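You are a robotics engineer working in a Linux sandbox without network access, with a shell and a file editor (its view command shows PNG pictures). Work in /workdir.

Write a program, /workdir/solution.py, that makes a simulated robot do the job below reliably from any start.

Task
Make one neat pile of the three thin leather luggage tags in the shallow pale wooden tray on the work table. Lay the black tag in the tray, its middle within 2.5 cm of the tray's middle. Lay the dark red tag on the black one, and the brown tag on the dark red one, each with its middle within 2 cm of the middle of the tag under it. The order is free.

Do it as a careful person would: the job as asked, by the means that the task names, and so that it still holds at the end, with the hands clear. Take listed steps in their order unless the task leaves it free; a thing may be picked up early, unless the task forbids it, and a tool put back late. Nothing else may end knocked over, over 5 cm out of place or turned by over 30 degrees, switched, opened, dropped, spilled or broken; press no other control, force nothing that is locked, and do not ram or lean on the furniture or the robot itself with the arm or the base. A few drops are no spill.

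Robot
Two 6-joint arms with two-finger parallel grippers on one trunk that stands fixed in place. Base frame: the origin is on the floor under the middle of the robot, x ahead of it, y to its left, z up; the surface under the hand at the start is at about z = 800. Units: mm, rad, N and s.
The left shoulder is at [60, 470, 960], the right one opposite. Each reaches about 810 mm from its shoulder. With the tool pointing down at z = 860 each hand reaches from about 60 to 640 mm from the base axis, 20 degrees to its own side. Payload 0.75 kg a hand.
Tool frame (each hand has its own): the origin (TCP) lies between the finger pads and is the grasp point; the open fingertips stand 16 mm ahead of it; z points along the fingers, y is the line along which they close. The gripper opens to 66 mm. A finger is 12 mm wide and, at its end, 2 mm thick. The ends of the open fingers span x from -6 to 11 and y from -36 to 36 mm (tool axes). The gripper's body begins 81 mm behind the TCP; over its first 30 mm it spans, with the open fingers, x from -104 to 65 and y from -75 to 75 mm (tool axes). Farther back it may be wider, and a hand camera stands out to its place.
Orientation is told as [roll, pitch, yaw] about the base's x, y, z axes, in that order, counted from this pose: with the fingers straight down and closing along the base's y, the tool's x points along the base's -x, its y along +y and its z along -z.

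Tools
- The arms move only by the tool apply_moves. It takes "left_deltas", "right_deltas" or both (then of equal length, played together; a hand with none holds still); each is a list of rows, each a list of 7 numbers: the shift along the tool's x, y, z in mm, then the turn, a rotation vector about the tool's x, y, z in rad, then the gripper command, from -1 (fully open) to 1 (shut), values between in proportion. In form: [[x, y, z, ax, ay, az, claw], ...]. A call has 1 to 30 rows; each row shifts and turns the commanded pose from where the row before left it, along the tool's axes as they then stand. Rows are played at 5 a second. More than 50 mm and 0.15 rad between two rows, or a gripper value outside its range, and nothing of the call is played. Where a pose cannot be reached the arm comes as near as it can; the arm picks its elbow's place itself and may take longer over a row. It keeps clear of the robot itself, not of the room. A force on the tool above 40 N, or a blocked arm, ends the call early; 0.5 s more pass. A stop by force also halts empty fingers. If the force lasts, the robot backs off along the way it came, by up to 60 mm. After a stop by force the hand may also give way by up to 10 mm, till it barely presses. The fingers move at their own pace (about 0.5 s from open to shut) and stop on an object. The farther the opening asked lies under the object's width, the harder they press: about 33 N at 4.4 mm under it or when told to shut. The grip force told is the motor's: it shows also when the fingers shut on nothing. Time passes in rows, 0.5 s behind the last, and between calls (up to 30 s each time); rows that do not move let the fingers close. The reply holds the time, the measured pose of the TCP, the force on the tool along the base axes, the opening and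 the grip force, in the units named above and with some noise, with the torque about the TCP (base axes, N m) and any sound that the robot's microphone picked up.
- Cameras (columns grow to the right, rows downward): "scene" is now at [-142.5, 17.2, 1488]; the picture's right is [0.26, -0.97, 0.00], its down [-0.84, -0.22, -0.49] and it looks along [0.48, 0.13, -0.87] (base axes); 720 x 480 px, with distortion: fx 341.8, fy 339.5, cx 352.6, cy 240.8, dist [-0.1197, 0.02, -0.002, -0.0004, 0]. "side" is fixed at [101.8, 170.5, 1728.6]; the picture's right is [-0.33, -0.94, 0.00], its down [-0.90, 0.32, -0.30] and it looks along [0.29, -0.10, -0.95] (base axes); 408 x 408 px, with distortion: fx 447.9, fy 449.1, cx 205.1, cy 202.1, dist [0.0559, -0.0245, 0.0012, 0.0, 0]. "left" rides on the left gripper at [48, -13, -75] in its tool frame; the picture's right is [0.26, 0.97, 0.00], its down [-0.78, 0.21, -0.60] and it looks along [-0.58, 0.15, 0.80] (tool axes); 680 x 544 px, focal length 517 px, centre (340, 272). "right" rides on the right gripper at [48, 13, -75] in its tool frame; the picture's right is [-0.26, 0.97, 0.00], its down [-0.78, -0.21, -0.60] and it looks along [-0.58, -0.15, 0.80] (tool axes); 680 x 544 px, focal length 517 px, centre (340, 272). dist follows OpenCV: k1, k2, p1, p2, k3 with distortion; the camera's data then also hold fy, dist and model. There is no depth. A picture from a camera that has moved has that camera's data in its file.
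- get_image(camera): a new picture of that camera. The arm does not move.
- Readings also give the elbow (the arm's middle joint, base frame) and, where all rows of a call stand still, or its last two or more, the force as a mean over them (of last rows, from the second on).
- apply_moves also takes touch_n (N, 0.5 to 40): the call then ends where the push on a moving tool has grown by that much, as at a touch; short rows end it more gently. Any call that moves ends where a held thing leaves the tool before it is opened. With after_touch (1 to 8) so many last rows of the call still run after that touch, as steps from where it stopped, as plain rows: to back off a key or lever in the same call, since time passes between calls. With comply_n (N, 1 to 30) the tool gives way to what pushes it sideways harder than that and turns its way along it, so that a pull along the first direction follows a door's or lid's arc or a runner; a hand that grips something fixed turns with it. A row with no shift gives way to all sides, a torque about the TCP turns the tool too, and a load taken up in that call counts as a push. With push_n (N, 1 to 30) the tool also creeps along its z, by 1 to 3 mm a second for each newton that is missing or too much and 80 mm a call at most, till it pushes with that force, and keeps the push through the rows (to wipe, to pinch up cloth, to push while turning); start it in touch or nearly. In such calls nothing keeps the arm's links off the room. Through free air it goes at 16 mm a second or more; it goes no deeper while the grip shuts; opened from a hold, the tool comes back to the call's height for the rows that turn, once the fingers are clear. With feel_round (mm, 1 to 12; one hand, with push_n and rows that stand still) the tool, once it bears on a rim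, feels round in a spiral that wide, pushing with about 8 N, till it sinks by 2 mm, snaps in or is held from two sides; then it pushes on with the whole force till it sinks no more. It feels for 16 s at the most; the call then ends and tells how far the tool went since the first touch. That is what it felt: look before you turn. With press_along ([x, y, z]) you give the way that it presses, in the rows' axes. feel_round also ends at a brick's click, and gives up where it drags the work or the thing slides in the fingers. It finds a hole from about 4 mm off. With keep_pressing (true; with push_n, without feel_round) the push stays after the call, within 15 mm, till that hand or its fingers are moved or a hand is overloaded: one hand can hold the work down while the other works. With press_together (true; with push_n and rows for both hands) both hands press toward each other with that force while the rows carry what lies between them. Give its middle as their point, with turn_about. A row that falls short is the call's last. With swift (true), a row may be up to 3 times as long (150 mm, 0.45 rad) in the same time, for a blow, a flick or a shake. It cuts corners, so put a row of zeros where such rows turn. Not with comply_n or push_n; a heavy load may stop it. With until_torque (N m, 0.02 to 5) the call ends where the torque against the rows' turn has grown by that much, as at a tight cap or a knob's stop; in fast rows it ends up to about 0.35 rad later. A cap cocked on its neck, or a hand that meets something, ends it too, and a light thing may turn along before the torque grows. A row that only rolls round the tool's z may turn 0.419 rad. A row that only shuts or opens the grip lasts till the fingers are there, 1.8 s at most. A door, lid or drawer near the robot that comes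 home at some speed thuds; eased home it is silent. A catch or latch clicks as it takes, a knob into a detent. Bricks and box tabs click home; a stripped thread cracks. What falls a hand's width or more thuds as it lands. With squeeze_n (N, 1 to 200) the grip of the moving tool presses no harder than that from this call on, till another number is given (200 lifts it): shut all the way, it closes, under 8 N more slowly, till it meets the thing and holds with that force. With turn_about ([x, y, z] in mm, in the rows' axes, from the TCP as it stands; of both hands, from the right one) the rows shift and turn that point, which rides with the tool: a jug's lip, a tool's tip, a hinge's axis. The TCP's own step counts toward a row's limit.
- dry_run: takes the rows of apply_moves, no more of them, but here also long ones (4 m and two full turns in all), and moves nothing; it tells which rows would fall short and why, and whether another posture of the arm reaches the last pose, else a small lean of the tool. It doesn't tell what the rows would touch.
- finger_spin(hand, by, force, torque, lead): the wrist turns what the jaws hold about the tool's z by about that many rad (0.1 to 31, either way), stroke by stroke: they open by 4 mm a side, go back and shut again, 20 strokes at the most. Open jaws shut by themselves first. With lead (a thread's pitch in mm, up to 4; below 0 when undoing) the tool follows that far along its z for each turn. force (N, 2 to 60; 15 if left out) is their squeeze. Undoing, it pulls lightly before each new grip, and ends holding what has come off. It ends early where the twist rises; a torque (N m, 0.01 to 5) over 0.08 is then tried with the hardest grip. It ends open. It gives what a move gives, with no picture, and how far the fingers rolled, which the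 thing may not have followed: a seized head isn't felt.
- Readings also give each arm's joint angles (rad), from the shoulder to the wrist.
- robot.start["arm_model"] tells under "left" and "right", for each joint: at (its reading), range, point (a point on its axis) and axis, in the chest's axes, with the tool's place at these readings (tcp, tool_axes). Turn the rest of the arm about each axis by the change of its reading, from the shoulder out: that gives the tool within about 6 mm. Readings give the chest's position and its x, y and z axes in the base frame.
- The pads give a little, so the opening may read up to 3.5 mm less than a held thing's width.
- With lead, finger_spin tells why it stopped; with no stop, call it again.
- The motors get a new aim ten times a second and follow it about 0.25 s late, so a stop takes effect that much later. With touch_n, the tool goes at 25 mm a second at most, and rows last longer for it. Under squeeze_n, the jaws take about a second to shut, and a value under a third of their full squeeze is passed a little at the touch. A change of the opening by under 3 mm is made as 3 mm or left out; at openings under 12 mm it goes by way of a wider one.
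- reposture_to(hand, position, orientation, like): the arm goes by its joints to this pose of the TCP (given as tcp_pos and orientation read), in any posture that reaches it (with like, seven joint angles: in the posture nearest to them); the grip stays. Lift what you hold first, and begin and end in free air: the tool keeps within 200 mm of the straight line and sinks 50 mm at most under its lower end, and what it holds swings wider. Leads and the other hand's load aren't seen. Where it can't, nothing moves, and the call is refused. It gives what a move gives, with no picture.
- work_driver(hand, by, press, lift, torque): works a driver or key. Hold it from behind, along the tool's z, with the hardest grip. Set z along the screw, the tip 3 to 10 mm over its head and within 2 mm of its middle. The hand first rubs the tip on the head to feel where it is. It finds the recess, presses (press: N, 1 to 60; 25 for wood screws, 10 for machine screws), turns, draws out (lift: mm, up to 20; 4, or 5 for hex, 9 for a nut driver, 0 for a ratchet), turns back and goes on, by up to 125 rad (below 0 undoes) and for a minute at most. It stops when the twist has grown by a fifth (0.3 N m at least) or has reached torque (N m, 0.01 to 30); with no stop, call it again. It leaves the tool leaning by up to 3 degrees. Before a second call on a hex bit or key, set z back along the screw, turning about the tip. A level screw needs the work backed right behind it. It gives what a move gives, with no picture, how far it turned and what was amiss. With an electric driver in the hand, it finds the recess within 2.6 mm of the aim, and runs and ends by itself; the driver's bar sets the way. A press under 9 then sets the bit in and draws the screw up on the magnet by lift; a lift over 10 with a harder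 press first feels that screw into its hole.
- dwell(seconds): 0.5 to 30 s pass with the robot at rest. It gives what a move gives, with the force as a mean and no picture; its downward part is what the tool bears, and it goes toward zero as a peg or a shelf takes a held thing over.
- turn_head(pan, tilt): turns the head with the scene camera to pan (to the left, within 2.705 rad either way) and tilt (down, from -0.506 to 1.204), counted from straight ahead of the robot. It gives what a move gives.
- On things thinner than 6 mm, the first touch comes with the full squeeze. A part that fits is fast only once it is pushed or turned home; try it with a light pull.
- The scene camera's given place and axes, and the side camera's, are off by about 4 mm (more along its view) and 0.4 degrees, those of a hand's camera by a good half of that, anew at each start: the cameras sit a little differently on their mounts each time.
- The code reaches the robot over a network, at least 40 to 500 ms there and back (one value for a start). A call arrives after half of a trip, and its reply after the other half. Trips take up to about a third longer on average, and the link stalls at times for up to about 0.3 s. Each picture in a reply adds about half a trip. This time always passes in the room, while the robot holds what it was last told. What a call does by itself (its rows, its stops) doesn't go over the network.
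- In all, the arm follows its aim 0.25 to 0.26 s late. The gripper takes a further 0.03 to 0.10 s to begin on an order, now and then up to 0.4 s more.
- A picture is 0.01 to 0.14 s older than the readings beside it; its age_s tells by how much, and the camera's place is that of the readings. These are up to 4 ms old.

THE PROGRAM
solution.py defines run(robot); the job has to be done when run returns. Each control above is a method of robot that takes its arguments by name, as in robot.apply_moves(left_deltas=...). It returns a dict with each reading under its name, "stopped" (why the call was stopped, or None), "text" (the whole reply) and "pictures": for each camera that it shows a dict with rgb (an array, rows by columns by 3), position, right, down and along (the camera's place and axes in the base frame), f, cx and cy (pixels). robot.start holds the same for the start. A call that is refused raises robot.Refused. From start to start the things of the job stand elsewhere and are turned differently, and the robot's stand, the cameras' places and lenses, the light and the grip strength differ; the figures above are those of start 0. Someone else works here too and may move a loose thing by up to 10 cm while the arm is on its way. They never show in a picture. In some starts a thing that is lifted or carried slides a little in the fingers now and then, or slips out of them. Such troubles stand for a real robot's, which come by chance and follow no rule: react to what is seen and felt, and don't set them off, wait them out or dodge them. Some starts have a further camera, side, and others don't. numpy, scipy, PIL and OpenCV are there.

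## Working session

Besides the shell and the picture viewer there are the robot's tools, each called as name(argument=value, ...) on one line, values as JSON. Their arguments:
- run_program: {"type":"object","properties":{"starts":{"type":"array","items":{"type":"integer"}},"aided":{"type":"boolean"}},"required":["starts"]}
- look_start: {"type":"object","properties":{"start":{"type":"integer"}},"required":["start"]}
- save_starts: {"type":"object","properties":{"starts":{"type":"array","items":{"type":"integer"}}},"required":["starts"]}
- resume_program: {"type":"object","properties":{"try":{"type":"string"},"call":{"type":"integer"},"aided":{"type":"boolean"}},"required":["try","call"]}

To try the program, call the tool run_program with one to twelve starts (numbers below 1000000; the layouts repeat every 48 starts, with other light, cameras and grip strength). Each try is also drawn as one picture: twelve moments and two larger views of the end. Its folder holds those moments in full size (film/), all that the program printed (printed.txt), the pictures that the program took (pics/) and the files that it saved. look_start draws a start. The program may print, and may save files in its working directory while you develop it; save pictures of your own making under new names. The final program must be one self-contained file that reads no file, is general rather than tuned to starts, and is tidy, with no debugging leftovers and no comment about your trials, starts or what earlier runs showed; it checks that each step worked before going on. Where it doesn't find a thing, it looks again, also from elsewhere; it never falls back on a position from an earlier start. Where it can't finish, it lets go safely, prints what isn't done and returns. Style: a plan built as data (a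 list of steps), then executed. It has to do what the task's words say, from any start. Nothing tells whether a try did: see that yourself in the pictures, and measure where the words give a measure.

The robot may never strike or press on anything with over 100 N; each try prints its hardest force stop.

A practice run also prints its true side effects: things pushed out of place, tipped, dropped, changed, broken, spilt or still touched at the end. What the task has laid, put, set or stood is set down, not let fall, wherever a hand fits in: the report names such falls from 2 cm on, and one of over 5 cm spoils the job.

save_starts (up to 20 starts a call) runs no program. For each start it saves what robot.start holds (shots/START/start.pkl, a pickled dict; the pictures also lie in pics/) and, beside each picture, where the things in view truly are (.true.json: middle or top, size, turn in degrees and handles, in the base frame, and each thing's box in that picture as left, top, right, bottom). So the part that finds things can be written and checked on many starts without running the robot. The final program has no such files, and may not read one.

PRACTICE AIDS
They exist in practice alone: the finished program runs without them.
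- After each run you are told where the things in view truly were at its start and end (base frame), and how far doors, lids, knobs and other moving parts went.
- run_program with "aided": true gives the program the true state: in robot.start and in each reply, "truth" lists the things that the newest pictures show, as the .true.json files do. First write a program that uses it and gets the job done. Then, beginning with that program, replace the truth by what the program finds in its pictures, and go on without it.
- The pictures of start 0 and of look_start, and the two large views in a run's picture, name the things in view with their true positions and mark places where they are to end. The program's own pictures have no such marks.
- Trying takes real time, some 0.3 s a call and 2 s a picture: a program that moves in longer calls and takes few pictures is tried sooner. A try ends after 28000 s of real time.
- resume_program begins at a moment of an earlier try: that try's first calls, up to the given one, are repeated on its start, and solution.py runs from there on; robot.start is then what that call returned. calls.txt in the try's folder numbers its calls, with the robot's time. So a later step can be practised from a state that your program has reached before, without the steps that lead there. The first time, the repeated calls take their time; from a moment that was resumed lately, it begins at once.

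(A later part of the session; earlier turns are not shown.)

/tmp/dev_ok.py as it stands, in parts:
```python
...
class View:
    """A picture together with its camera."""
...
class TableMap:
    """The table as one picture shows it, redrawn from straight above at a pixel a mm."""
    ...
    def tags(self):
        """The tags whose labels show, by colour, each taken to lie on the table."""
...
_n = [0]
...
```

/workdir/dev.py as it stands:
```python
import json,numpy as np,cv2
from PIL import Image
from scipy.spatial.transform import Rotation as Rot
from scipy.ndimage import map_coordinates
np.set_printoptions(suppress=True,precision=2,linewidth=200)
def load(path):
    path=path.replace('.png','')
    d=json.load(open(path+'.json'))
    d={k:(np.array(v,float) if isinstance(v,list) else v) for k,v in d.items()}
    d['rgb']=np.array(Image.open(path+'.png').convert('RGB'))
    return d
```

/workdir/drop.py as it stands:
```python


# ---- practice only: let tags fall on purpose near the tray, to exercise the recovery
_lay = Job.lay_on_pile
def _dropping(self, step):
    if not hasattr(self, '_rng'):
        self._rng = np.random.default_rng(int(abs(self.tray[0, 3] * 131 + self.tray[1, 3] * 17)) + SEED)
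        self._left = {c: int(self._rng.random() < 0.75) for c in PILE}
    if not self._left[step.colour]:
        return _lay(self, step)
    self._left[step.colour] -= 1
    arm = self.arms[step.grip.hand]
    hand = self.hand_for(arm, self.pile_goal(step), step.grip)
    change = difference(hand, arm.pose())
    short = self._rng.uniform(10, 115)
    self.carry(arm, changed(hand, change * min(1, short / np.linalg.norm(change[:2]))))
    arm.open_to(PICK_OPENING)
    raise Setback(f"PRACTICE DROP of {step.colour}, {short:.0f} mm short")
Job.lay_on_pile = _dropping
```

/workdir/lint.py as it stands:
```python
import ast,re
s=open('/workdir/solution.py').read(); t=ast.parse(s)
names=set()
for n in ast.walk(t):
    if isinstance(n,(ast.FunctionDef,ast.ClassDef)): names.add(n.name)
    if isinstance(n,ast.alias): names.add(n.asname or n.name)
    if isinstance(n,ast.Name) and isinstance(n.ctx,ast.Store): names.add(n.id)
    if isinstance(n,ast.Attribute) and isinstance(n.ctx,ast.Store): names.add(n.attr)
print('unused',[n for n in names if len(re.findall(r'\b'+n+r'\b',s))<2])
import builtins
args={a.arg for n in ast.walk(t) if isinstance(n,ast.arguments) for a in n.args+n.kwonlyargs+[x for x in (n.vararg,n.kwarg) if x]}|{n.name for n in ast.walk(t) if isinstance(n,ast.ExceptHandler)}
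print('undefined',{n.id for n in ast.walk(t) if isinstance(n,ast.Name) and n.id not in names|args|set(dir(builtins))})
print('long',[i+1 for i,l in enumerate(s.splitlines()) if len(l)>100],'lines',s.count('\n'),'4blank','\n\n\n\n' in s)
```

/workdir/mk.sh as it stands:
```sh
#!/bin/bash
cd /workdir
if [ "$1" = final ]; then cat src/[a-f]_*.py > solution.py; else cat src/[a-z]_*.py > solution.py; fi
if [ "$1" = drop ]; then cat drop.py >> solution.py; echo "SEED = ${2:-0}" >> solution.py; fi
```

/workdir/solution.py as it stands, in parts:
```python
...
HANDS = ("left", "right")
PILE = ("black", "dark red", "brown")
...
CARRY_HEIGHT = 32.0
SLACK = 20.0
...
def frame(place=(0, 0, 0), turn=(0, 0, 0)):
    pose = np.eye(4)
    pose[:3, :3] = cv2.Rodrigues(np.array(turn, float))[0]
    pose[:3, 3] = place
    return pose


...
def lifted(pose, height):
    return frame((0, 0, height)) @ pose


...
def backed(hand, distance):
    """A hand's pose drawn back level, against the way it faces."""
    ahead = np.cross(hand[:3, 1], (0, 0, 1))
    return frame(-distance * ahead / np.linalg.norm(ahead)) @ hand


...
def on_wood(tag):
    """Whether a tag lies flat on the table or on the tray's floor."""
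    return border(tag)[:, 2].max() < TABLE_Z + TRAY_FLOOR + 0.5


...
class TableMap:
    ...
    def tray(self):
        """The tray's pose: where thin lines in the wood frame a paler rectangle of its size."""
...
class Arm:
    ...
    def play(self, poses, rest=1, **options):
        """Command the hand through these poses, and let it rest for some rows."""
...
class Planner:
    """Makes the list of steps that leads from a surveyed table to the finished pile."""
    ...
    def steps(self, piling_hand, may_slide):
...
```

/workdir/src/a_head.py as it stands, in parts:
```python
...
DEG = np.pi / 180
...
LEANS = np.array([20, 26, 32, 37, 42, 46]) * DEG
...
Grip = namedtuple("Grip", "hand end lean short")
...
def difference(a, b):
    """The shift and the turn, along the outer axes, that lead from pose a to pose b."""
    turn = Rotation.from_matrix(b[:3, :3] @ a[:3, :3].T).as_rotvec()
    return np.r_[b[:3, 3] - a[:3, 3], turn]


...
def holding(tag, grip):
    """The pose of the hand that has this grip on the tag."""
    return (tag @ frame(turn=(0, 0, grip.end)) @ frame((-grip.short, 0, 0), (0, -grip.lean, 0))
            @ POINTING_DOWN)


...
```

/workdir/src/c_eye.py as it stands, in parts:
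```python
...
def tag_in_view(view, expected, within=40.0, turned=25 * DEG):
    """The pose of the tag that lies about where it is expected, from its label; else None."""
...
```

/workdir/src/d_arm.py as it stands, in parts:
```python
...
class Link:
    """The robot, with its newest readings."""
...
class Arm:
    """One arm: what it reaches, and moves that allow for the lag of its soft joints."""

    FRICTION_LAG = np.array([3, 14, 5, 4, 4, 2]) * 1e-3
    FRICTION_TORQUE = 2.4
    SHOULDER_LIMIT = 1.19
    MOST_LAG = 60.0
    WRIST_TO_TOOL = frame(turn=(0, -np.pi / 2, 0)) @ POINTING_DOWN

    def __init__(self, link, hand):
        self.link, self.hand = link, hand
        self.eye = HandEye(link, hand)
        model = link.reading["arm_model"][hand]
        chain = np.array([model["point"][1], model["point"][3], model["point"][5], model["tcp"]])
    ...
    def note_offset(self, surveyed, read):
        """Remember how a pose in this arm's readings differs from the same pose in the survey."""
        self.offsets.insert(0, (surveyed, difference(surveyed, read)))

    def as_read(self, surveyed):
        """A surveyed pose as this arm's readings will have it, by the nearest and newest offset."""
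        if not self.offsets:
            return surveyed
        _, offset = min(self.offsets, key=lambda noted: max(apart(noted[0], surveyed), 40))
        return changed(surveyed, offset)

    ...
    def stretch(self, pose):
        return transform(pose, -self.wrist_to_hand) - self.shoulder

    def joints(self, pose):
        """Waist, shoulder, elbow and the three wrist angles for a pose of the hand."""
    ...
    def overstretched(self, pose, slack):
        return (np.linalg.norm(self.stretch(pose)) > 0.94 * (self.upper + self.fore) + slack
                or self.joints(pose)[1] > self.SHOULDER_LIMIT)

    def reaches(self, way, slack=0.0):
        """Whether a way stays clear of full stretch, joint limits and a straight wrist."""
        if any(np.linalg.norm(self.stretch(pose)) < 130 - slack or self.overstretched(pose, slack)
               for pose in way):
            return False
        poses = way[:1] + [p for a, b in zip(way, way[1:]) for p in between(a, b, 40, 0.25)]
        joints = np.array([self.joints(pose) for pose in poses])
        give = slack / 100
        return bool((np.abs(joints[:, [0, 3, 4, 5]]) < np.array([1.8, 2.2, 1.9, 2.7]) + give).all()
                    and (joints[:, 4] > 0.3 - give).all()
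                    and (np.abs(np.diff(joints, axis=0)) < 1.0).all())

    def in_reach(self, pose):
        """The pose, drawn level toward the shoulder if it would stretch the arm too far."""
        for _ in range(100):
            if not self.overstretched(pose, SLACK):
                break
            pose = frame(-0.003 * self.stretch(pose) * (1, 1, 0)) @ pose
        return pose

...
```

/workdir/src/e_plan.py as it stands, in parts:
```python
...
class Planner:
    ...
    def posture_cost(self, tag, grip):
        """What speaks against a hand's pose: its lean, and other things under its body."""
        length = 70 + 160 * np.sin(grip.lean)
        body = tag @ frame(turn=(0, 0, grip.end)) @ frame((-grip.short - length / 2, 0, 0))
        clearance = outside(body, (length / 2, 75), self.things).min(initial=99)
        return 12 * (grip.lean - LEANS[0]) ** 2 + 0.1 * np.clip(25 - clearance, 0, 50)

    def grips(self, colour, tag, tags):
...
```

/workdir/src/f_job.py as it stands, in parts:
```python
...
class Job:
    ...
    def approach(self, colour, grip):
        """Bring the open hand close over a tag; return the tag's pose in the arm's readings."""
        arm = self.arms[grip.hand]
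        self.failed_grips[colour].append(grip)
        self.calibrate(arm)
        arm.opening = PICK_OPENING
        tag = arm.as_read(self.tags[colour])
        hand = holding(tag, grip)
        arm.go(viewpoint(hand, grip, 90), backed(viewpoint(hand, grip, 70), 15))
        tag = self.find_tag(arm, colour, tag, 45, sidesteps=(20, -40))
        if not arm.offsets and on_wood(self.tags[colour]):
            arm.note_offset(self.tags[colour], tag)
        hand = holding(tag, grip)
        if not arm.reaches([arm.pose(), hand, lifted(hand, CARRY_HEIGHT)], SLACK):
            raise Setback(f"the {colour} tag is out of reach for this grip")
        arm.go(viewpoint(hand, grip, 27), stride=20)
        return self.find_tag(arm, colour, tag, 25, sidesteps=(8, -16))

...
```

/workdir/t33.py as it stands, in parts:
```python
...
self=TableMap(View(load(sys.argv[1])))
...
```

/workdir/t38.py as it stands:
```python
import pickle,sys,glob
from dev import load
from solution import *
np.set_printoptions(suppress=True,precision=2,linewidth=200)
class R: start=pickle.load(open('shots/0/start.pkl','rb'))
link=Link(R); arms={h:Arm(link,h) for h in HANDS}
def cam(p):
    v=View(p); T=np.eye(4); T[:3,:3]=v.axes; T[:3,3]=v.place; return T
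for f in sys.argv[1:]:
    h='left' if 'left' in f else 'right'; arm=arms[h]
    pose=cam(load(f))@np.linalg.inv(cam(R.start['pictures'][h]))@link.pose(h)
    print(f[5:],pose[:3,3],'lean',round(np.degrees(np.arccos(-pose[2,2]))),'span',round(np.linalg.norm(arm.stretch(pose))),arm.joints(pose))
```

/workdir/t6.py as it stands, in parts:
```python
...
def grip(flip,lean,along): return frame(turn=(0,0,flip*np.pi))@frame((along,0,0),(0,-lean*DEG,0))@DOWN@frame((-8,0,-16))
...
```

View /workdir/pics/v.png

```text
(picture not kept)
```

```bash
cd /workdir && cat > t39.py <<'E'
import sys; a=sys.argv[1:]; sys.argv[1:]=[]
from t38 import *
for r,sc,n,lean in (('495',142,144,32),('495',147,149,37),('495',175,177,37),('495',179,181,42),('499',100,103,0),('499',105,107,0),('499',138,140,0)):
    f=f'runs/027_start{r}/pics/{n:03d}_right.png'; h='right'; arm=arms[h]
    pose=cam(load(f))@np.linalg.inv(cam(R.start['pictures'][h]))@link.pose(h)
    t=TableMap(View(load(f'runs/027_start{r}/pics/{sc:03d}_scene.png'))).tags()['brown']
    s=tag_in_view(View(load(f)),t,60)
    l=lean*DEG or LEANS[np.abs(LEANS-np.arccos(-pose[2,2])).argmin()]
    g=Grip(h,0 if (holding(t,Grip(h,0,l,9))[:3,1]@pose[:3,1])>0 else np.pi,l,9)
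    print(r,n,'lean',round(l/DEG),round(np.arccos(-pose[2,2])/DEG),'view',round(np.linalg.norm(arm.stretch(pose))),t[:3,3],difference(t,s)[:3],difference(t,s)[3:]/DEG)
    for name,x in (('survey',t),('sight',s)):
        p=holding(x,g); print('   ',name,round(np.linalg.norm(arm.stretch(p))),arm.joints(p))
E
python t39.py
```

```text
495 144 lean 32 30 view 518 [441.13  60.   800.  ] [  5.01  11.25 -14.22] [-1.89 -0.85  2.61]
    survey 561 [ 0.83  1.14  0.78  0.48  0.85 -0.97]
    sight 578 [ 0.84  1.24  0.61  0.43  0.93 -0.95]
495 149 lean 37 35 view 493 [441.13  60.   800.  ] [  2.75  11.75 -15.19] [-1.84 -0.77  2.96]
    survey 548 [ 0.81  1.1   0.88  0.63  0.75 -1.11]
    sight 566 [ 0.82  1.2   0.73  0.57  0.82 -1.09]
495 177 lean 37 35 view 497 [447.63  58.   800.  ] [  2.78  12.35 -15.17] [-1.86 -0.63  2.69]
    survey 551 [ 0.8   1.12  0.85  0.63  0.77 -1.11]
    sight 569 [ 0.81  1.21  0.7   0.56  0.84 -1.08]
495 181 lean 42 40 view 472 [447.38  58.   800.  ] [  0.56  13.3  -16.52] [-1.79 -0.39  3.2 ]
    survey 540 [ 0.78  1.09  0.94  0.8   0.7  -1.29]
    sight 559 [ 0.8   1.19  0.8   0.73  0.77 -1.24]
499 103 lean 37 35 view 467 [286.5 174.  800. ] [ 8.41  9.22 -3.24] [ 0.52 -0.07  1.7 ]
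    survey 559 [ 1.15  1.15  0.79  0.42  0.64 -0.68]
    sight 571 [ 1.14  1.21  0.68  0.44  0.69 -0.72]
499 107 lean 37 36 view 469 [286.5 174.  800. ] [ 8.2   8.66 -3.25] [ 0.49 -0.16  1.6 ]
    survey 559 [ 1.15  1.15  0.79  0.42  0.64 -0.68]
    sight 571 [ 1.14  1.21  0.69  0.43  0.69 -0.72]
499 140 lean 37 36 view 462 [292.  167.5 800. ] [ 8.14  8.98 -2.96] [ 0.62 -0.06  2.01]
    survey 556 [ 1.14  1.13  0.82  0.44  0.63 -0.71]
    sight 567 [ 1.13  1.19  0.72  0.46  0.68 -0.76]
```

```bash
cd /workdir && python - <<'E'
def sub(a,b):
    global s
    if b in s and a not in s: return
    assert s.count(a)==1,a
    s=s.replace(a,b)
p='src/d_arm.py'; s=open(p).read()
sub('SHOULDER_LIMIT = 1.19','SHOULDER_LIMIT = 1.13')
sub('> self.SHOULDER_LIMIT)','> self.SHOULDER_LIMIT + 0.003 * slack)')
open(p,'w').write(s)
p='src/f_job.py'; s=open(p).read()
sub('''        if not arm.offsets and on_wood(self.tags[colour]):
            arm.note_offset(self.tags[colour], tag)
        hand = holding(tag, grip)
        if not arm.reaches([arm.pose(), hand, lifted(hand, CARRY_HEIGHT)], SLACK):
''','''        hand = holding(tag, grip)
        reachable = arm.reaches([arm.in_reach(arm.pose()), hand, lifted(hand, CARRY_HEIGHT)], SLACK)
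        if on_wood(self.tags[colour]) and not (arm.offsets and reachable):
            arm.note_offset(self.tags[colour], tag)
        if not reachable:
''')
open(p,'w').write(s)
E
./mk.sh final; python lint.py; cat > t40.py <<'E'
import pickle,glob,time,re
from dev import load
from solution import *
from multiprocessing import Pool
class R: start=pickle.load(open('shots/0/start.pkl','rb'))
L={}
for f in sorted(glob.glob('runs/*/pics/005_scene.png')): L[int(re.search(r'start(\d+)',f)[1])%48]=f
for k in range(20):
    if k not in L:
        for s in (k,k+96,k+144):
            for f in glob.glob(f'shots/{s}/pics/*_s*.png'):
                if k not in L:
                    m=TableMap(View(load(f)))
                    if len(m.tags())==3 and m.tray() is not None: L[k]=f
def one(k):
    cv2.setNumThreads(1)
    m=TableMap(View(load(L[k]))); tray,tags=m.tray(),m.tags(); out=f'{k:2d} {tray[:2,3].round()}'
    for lim,off in ((1.3,0),(1.13,0),(1.13,14)):
        Arm.SHOULDER_LIMIT=lim
        link=Link(R); arms={h:Arm(link,h) for h in HANDS}
        for a in arms.values():
            d=tray[:3,3]-a.shoulder; d[2]=0; d/=np.linalg.norm(d)
            a.note_offset(tray,frame(off*(d-(0,0,1)))@tray)
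        t=time.process_time()
        try: st=Planner(arms,m,tray,{c:tags[c] for c in PILE},[],{c:[] for c in PILE}).steps(None,True); d=' '.join(f"{x.action[4]}{x.grip.hand[0]}{x.grip.lean/DEG:.0f}"+('' if x.grip.short==9 else f's{x.grip.short}') for x in st if x.action[0] in 'ls')
        except Setback as e: d='FAIL '+str(e)
        out+=f' | {d:26s} {time.process_time()-t:.0f}s'
    return out
with Pool(4) as P:
    for o in P.map(one,sorted(L)): print(o)
print('missing',set(range(48))-set(L))
E
python t40.py
```

```text
unused ['run']
undefined set()
long [] lines 1362 4blank False
 0 [507. 111.] | ol20 ar20 ol20 ol20        1s | ol20 ar20 ol20 ol20        1s | ol20 ar26 ol20 ol20        1s
 1 [557.  68.] | ol26 ar20 ol26 ol26        1s | ol26 ar20 ol26 ol26        1s | ol26 ar20 ol26 ol26        1s
 2 [608.  12.] | ol42 ol42 ol42             1s | ol42s27 ol46s18 ol46s18    0s | FAIL no hand can bring the black tag to the tray's middle 0s
 3 [443.  65.] | ol20 ar20 ol26 ol20        1s | ol20 ar20 ol26 ol20        1s | ol20 ar20 ol20 ol20        2s
 4 [587. 103.] | ol26 ar20 ol32 ol26        1s | ol26 ar20 ol26 ol26        1s | ol32 ar32 ol32 ol32        1s
 5 [466. -34.] | or26 or20 al20 or26        1s | or26 or20 al20 or20s18     1s | or37 or20 al20 or20        1s
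 6 [564. -29.] | or32 or32 or37             1s | or32 or32 or46             1s | or42 or42 al20 or42        1s
 7 [469. 108.] | ol20 ol20 ol20             1s | ol20 ol20 ol20             1s | ol20 ol20 ol20             1s
 8 [557. -37.] | or26 or26 al20 or32s2      1s | or26 or26 al20 or32s2      1s | or37 or37 al20 or37        1s
 9 [536.  82.] | ol20 ol20 ol20             1s | ol20 ol20 ol20             1s | ol20 ol26 ol20             1s
10 [470.  34.] | or26 or26 or26             1s | or26 or26 or26             1s | or32 or32 or32             1s
11 [598.  -7.] | or42 or42 al20 or42        1s | or46s18 or46s18 al20 or46s18 1s | FAIL no hand can bring the black tag to the tray's middle 0s
12 [549. 170.] | ol20 ar20 ol20 ol20        1s | ol20 ar20 ol26 ol20        1s | ol20 ar20 ol20 ol20        2s
13 [603. -26.] | or42 or42 al20 or42        1s | or46 or46 al20 or37s27     1s | FAIL no hand can bring the black tag to the tray's middle 0s
14 [ 536. -108.] | or20 or20 or42             1s | or20 or20 al20 or26        1s | or20 or20 al20 or26        1s
15 [603. -71.] | or32 or32 al20 or32        1s | or32 or32 al20 or32        1s | or42 or42 al20 or42        1s
16 [584. -28.] | or37 or37 al20 or37        1s | or37 or37 al20 or37        1s | or42s18 or42s18 al20 or42s18 1s
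17 [510.  83.] | ol20 ar20 ol26 ol20        1s | ol20 ar20 ol26 ol20        1s | ol26 ar20 ol20s18 ol20     1s
18 [578. -65.] | or26 or26 or26             1s | or26 or26 or26             1s | or32 or32 or32             1s
19 [461. -94.] | or20 or20 or37             1s | or20 or20 al20 or20        1s | or20 or20 al20 or26        1s
20 [467. -58.] | ol32 ol32 ol32             1s | ol32 ol32 ol32             1s | or20 or20 al20 or26        1s
21 [ 554. -169.] | or20 or20 or37             1s | or20 or20 al20 or20        1s | or20 or20 al26 or20        1s
22 [ 471. -146.] | or20 or20 al20 or26        1s | or20 or20 al20 or26s2      1s | or20 or20 al20 or20s2      1s
23 [ 559. -155.] | or20 or20 al20 or26        1s | or20 or20 al20 or20        1s | or20 or20 al20 or20        1s
24 [ 588. -234.] | or20 or20 al20 or20        1s | or20 or20 al20 or20        1s | or20 or20 al20 or20        1s
25 [584.  23.] | ol37 ar20 ol37 ol37        1s | ol42 ar20 ol42 ol42        1s | ol42s27 ar20 ol42s27 ol42s27 1s
26 [533. -97.] | or20 or20 or20             1s | or20 or20 or20             1s | or20 or20 or20             1s
27 [516. -26.] | or20 or20 al20 or26        1s | or20 or20 al20 or20        1s | or26 or26 al20 or26        1s
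28 [525. -27.] | or26 or26 al20 or32        1s | or26 or26 al20 or32        1s | or32 or32 al20 or32        1s
29 [558.  -3.] | ol37 ol37 ol37             1s | ol37 ol37 ol37             1s | or42s18 or42s18 al20 or42s18 1s
30 [458. 182.] | ol20 ol20 ol20             1s | ol20 ol20 ol20             1s | ol20 ol26 ol20             1s
31 [568. 104.] | ol20 ol42 ol20             0s | ol20 ar20 ol20 ol20        1s | ol26 ar20 ol26 ol26        1s
32 [ 572. -215.] | or20 or20                  0s | or20 or20                  0s | or20 or20                  0s
33 [559.  53.] | ol26 ar20 ol32 ol26        1s | ol26 ar20 ol26 ol26        1s | ol32 ar20 ol32 ol32        1s
34 [478.  45.] | ol20 ol20 ol20             1s | ol20 ol20 ol20             1s | ol20 ol20 ol20             1s
35 [489. -58.] | or20 or20 al20 or26        1s | or20 or20 al20 or20        1s | or20 or20 al20 or20        1s
36 [466.  -2.] | ol20 ar20 ol26 ol20        1s | ol20 ar20 ol20 ol20        1s | or20 or20 al20 or26        1s
37 [571. -27.] | ol42 ol42 ol42             1s | al20 or37 or37 al20 or37s18 1s | al20 or42 or42 al20 or37s18 1s
38 [518. -44.] | or20 or20 or37             1s | or20 or20 or42             1s | or26 or26 al20 or26        1s
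39 [ 550. -108.] | or20 or20 al20 or26        1s | or20 or20 al20 or26        1s | or20 or20 al20 or26        1s
40 [553. 153.] | ol20 ol42 ol20             1s | ol20 ar20 ol20 ol20        1s | ol20 ar20 ol20 ol20        1s
41 [531. 244.] | ol20 ol37 ol20             1s | ol20 ar20 ol20 ol20        1s | ol20 ar20 ol20 ol20        1s
42 [466.  -4.] | or20 or20 al20 or26        2s | or20 or20 al20 or20        2s | or20 or20 al20 or26        3s
43 [540.  -6.] | or32 or32 or37             1s | or32 or32 or37             1s | or37 or37 al20 or37        1s
44 [465. 102.] | ol20 ar20 ol20 ol20        1s | ol20 ar20 ol20 ol20        1s | ol20 ar20 ol26 ol20        1s
45 [506. 107.] | ol20 ol26 ol20             1s | ol20 ol26 ol20             1s | ol20 ol37 ol20             1s
46 [502. -98.] | or20 or20 al20 or26        2s | or20 or20 al20 or26        2s | or20 or20 al20 or20        2s
47 [510.  17.] | ol20 ol20 ol20             1s | ol20 ol20 ol20             1s | ol26 ol26 ol26             1s
missing set()
```

```bash
cd /workdir && python - <<'E'
def sub(a,b):
    global s
    if b in s and a not in s: return
    assert s.count(a)==1,a
    s=s.replace(a,b)
p='src/d_arm.py'; s=open(p).read()
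sub('SHOULDER_LIMIT = 1.13','SHOULDER_LIMIT = 1.18')
sub('+ 0.003 * slack)','+ slack / 1000)')
sub('''    def reaches(self, way, slack=0.0):
''','''    def strain(self, pose):
        """How far a pose takes the shoulder into the last tenth of a radian before its limit."""
        return max(1 + 10 * (self.joints(pose)[1] - self.SHOULDER_LIMIT), 0)

    def reaches(self, way, slack=0.0):
''')
open(p,'w').write(s)
p='src/e_plan.py'; s=open(p).read()
sub('''        """What speaks against a hand's pose: its lean, and other things under its body."""
''','''        """What speaks against a hand's pose: its lean, strain, and things under its body."""
        arm = self.arms[grip.hand]
''')
sub('''        return 12 * (grip.lean - LEANS[0]) ** 2 + 0.1 * np.clip(25 - clearance, 0, 50)
''','''        return (12 * (grip.lean - LEANS[0]) ** 2 + 0.1 * np.clip(25 - clearance, 0, 50)
                + 3 * arm.strain(holding(arm.as_read(tag), grip)) ** 2)
''')
open(p,'w').write(s)
E
./mk.sh final; python lint.py; sed -i 's/((1.3,0),(1.13,0),(1.13,14))/((1.18,0),(1.18,14),(1.18,20))/' t40.py; python t40.py
```

```text
unused ['run']
undefined set()
long [] lines 1368 4blank False
 0 [507. 111.] | ol20 ar20 ol26 ol20        1s | ol20 ar26 ol20 ol20        1s | ol20 ar32 ol20 ol20        1s
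 1 [557.  68.] | ol26 ar20 ol32 ol26        1s | ol26 ar20 ol32 ol26        1s | ol32 ar20 ol32 ol32        1s
 2 [608.  12.] | ol46 ol46 ol46             1s | al20 ol46s27 ol46s27 ol46s27 1s | FAIL no hand can bring the black tag to the tray's middle 0s
 3 [443.  65.] | ol20 ar20 ol26 ol20        1s | ol20 ar20 ol32 ol20        1s | ol20 ar20 ol26 ol20        2s
 4 [587. 103.] | ol26 ar20 ol32 ol26        1s | ol32 ar32 ol32 ol32        1s | ol32 ar32 ol32 ol32        1s
 5 [466. -34.] | ol26 ar20 ol32 ol26        1s | or37 or20 al20 or26s18     1s | or37 or20 al20 or32s18     1s
 6 [564. -29.] | or32 or32 or42             1s | or37 or37 al20 or37        1s | or37 or37 al20 or37        1s
 7 [469. 108.] | ol20 ol20 ol20             1s | ol20 ol26 ol20             1s | ol20 ol26 ol20             1s
 8 [557. -37.] | or26 or26 al20 or32s2      1s | or32 or32 al20 or37s2      1s | or37 or37 al20 or37        1s
 9 [536.  82.] | ol20 ol20 ol20             1s | ol20 ol26 ol20             1s | ol20 ol32 ol20             1s
10 [470.  34.] | or26 or26 or26             1s | or32 or32 or32             1s | ar20 ol32 ar20 ol26 ol20   1s
11 [598.  -7.] | ol46s18 ol46s18 ol46s18    1s | or46s27 or46s27 al20 or46s27 1s | FAIL no hand can bring the black tag to the tray's middle 0s
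12 [549. 170.] | ol20 ar20 ol20 ol20        1s | ol20 ar20 ol26 ol20        2s | ol20 ar20 ol32 ol20        2s
13 [603. -26.] | or42 or42 al20 or42        1s | or46s18 or42s27 al26 or42s27 1s | or46s27 or46s27 al32 or46s27 1s
14 [ 536. -108.] | or20 or20 or42             1s | or20 or20 al20 or26        1s | or20 or20 al20 or32        1s
15 [603. -71.] | or32 or32 al20 or32        1s | or37 or37 al20 or37        1s | or42 or37s18 al20 or42     1s
16 [584. -28.] | or37 or37 al20 or37        1s | or42 or42 al20 or42        1s | or42s18 or42s18 al20 or42s18 1s
17 [510.  83.] | ol20 ar20 ol26 ol20        2s | ol26 ar20 ol26s18 ol20     2s | ol32 ar20 ol26s18 ol20     1s
18 [578. -65.] | or26 or26 or26             1s | or32 or32 or32             1s | or32 or32 or32             1s
19 [461. -94.] | or20 or20 al20 or20        1s | or20 or20 al20 or32        1s | or20 or20 al20 or32        1s
20 [467. -58.] | ol32 ol32 ol32             1s | or20 or20 al20 or32        1s | or20 or20 al20 or26        1s
21 [ 554. -169.] | or20 or20 or42             1s | or20 or20 al26 or32        1s | or20 or20 al32 or26        1s
22 [ 471. -146.] | or20 or20 al20 or26        1s | or20 or20 al20 or32        1s | or20 or20 al20 or32s2      1s
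23 [ 559. -155.] | or20 or20 al20 or26        1s | or20 or20 al20 or32        1s | or20 or20 al20 or32        1s
24 [ 588. -234.] | or20 or20 al20 or26        1s | or20 or20 al20 or32        1s | or20 or20 al20 or26        1s
25 [584.  23.] | ol37 ar20 ol37 ol37        1s | ol42 ar20 ol42 ol37s18     1s | ol42s18 ar20 ol42s18 ol37s27 1s
26 [533. -97.] | or20 or20 or20             1s | or20 or20 or20             1s | or20 or20 or20             1s
27 [516. -26.] | or26 or26 al20 or37        1s | or26 or26 al20 or32        1s | or32 or32 al20 or37        1s
28 [525. -27.] | or26 or26 al20 or32        1s | or32 or26 al20 or32        1s | or37 or32 al20 or32        1s
29 [558.  -3.] | ol37 ol37 ol37             1s | ol42 ol42 ol42             1s | ol37s27 ol42s18 ol37s27    1s
30 [458. 182.] | ol20 ol26 ol20             1s | ol20 ol32 ol20             1s | ol20 ol32 ol20             1s
31 [568. 104.] | ol20 ar20 ol26 ol20        1s | ol26 ar20 ol26 ol26        1s | ol26 ar26 ol32 ol26        1s
32 [ 572. -215.] | or20 or20                  0s | or20 or20                  0s | or20 or20                  0s
33 [559.  53.] | ol26 ar20 ol37 ol26        1s | ol32 ar20 ol32 ol32        1s | ol32 ar20 ol32 ol32        1s
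34 [478.  45.] | ol20 ol20 ol20             1s | ol20 ol20 ol20             1s | ol20 ol20 ol20             1s
35 [489. -58.] | or20 or20 al20 or26        1s | or20 or20 al20 or32        1s | or20 or20 al20 or32        1s
36 [466.  -2.] | ol20 ar20 ol26 ol20        1s | ol26 ar20 ol32 ol26        1s | ol26 ar20 ol32 ol26        1s
37 [571. -27.] | al20 or37 or32 al20 or37   1s | al20 or37 or37 al20 or32s18 1s | al20 or42 or42 al20 or37s18 1s
38 [518. -44.] | or20 or20 or42             1s | al20 or26 or26 al20 or26   2s | or26 or26 al20 or32        1s
39 [ 550. -108.] | or20 or20 al20 or32        1s | or20 or20 al20 or26        1s | or20 or20 al20 or32        1s
40 [553. 153.] | ol20 ar20 ol32 ol20        1s | ol20 ar20 ol32 ol20        1s | ol20 ar20 ol26 ol20        1s
41 [531. 244.] | ol20 ar20 ol20 ol20        1s | ol20 ar20 ol26 ol20        1s | ol20 ar20 ol26 ol20        1s
42 [466.  -4.] | or20 or20 al20 or32        2s | or20 or20 al20 or26        2s | or26 or26 al20 or32        2s
43 [540.  -6.] | or32 or32 or37             1s | or37 or37 or42s18          1s | or37 or37 al20 or32s18     1s
44 [465. 102.] | ol20 ar20 ol20 ol20        1s | ol20 ar20 ol32 ol20        1s | ol20 ar20 ol32 ol20        1s
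45 [506. 107.] | ol20 ol26 ol20             1s | ol20 ol32 ol20             1s | ol20 ol37 ol20             1s
46 [502. -98.] | or20 or20 al20 or26        2s | or20 or20 al20 or32        2s | or20 or20 al20 or32        2s
47 [510.  17.] | ol26 ol26 ol26             1s | ol26 ol26 ol26             1s | ol26 ol26 ol26             1s
missing set()
```

```bash
cd /workdir && ./mk.sh; cat >> solution.py <<'E'
_go = Arm.go
def _bad(self, *goals, **k):
    if not _n[0]:
        return self.play([lifted(backed(self.command, 100), 60), self.home])
    return _go(self, *goals, **k)
Arm.go = _bad
E
```

```text
(no output)
```

resume_program(try="019_start44", call=89)

```text
start 44: the program ran to its end; ended at 252 s after 85 calls; force stops 0; side effects: none; picture: runs/028_start44/film.png
truly, at the start (base frame, mm): leather luggage tag middle [280.0, -35.0, 802.0], turned 180.0 degrees; leather tag tray middle [467.0, 101.0, 806.0], turned 95.0 degrees; leather luggage tag middle [346.0, -193.0, 802.0], turned 180.0 degrees; leather luggage tag middle [379.0, 358.0, 802.0], turned 180.0 degrees; wool ball middle [580.0, -293.0, 839.0], turned -150.0 degrees; work table right drawer middle [422.0, -125.0, 694.0], slid to 0.0 (shut 0.0, open 323.0); rechargeable battery middle [600.0, 270.0, 817.0], turned -92.0 degrees; battery tester test button middle [645.0, 88.0, 830.0], slid to -0.0 (shut 0.0, open 3.0); rechargeable battery middle [600.0, 350.0, 817.0], turned -96.0 degrees; battery tester middle [660.0, 120.0, 822.0], turned -84.0 degrees; battery tester bay contact spring middle [685.0, 147.0, 838.0], slid to -0.0 (shut 0.0, open 3.0); battery tray middle [630.0, 310.0, 808.0], turned -90.0 degrees
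truly, at the end (base frame, mm): leather luggage tag middle [469.0, 102.0, 807.0], turned 136.0 degrees; leather tag tray middle [467.0, 101.0, 806.0], turned 95.0 degrees; leather luggage tag middle [471.0, 106.0, 811.0], turned 135.0 degrees; leather luggage tag middle [472.0, 103.0, 816.0], turned 135.0 degrees; wool ball middle [580.0, -293.0, 839.0], turned -150.0 degrees; work table middle drawer middle [422.0, 450.0, 694.0], slid to 0.0 (shut 0.0, open 323.0); rechargeable battery middle [600.0, 350.0, 817.0], turned -96.0 degrees; rechargeable battery middle [600.0, 443.0, 817.0], turned -88.0 degrees; rechargeable battery middle [600.0, 270.0, 817.0], turned -92.0 degrees; thimble middle [610.0, 515.0, 815.0], turned -90.0 degrees; spare battery dish middle [630.0, 443.0, 808.0], turned -90.0 degrees; battery tray middle [630.0, 310.0, 808.0], turned -90.0 degrees; rechargeable battery middle [660.0, 443.0, 817.0], turned -84.0 degrees; jewellery tray middle [610.0, 580.0, 806.0], turned -90.0 degrees; work table right drawer middle [422.0, -125.0, 694.0], slid to 0.0 (shut 0.0, open 323.0); wool winder crank middle [745.0, -474.0, 874.0], turned to 0.0 degrees (shut 0.0, open 360.0)
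truly, parts that move: work table right drawer slides from 0 (shut) to 323 (open) mm: 0 at the start, 0 to 0 on the way, 0 at the end; battery tester test button slides from 0 (shut) to 3 (open) mm: -0 at the start, -0 to -0 on the way, -0 at the end; battery tester bay contact spring slides from 0 (shut) to 3 (open) mm: -0 at the start, -0 to -0 on the way, -0 at the end; work table middle drawer slides from 0 (shut) to 323 (open) mm: 0 at the start, 0 to 0 on the way, 0 at the end; wool winder crank turns from 0 (shut) to 360 (open) degrees: 0 at the start, 0 to 0 on the way, 0 at the end; camping lantern battery cover turns from 0 (shut) to 88 (open) degrees: -0 at the start, -0 to -0 on the way, -0 at the end
The three tags are piled in the tray.
```

```bash
cd /workdir && r=$(ls -d runs/*_start44 | tail -1); echo $r; head -6 $r/log.txt | cut -c1-220; ./mk.sh
```

```text
runs/028_start44
[1] TEXT right hand out of reach, approached as far as the arm can: row 2 (row 2: the arm is stretched; short by 39.0 mm and 0.0 rad)
[1] MOSTLAG 404.8
[1] SETBACK right hand out of reach, approached as far as the arm can: row 2 (row 2: the arm is stretched; short by 39.0 mm and 0.0 rad)
[2]       go r [ 339.  -401.   965.9] err [-1.  -1.  -4.1] [0.7 0.6 0.3] F [2.8, 2.1, -8.1] gap 66.0 t 133.8
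[4]    rim score 1.2344 [462.1  93.3 800. ] ypr[95.  0.  0.]
[4]  survey tray [462.9  96.3 800. ] ypr[94.5  0.   0. ] bla[468.2  99.5 804. ] ypr[-135.    0.    0.] | dar[346.2 -80.5 800. ] ypr[-90.  -0.   0.] | bro[377.  358.5 800. ] ypr[-90.  -0.   0.] 1
```

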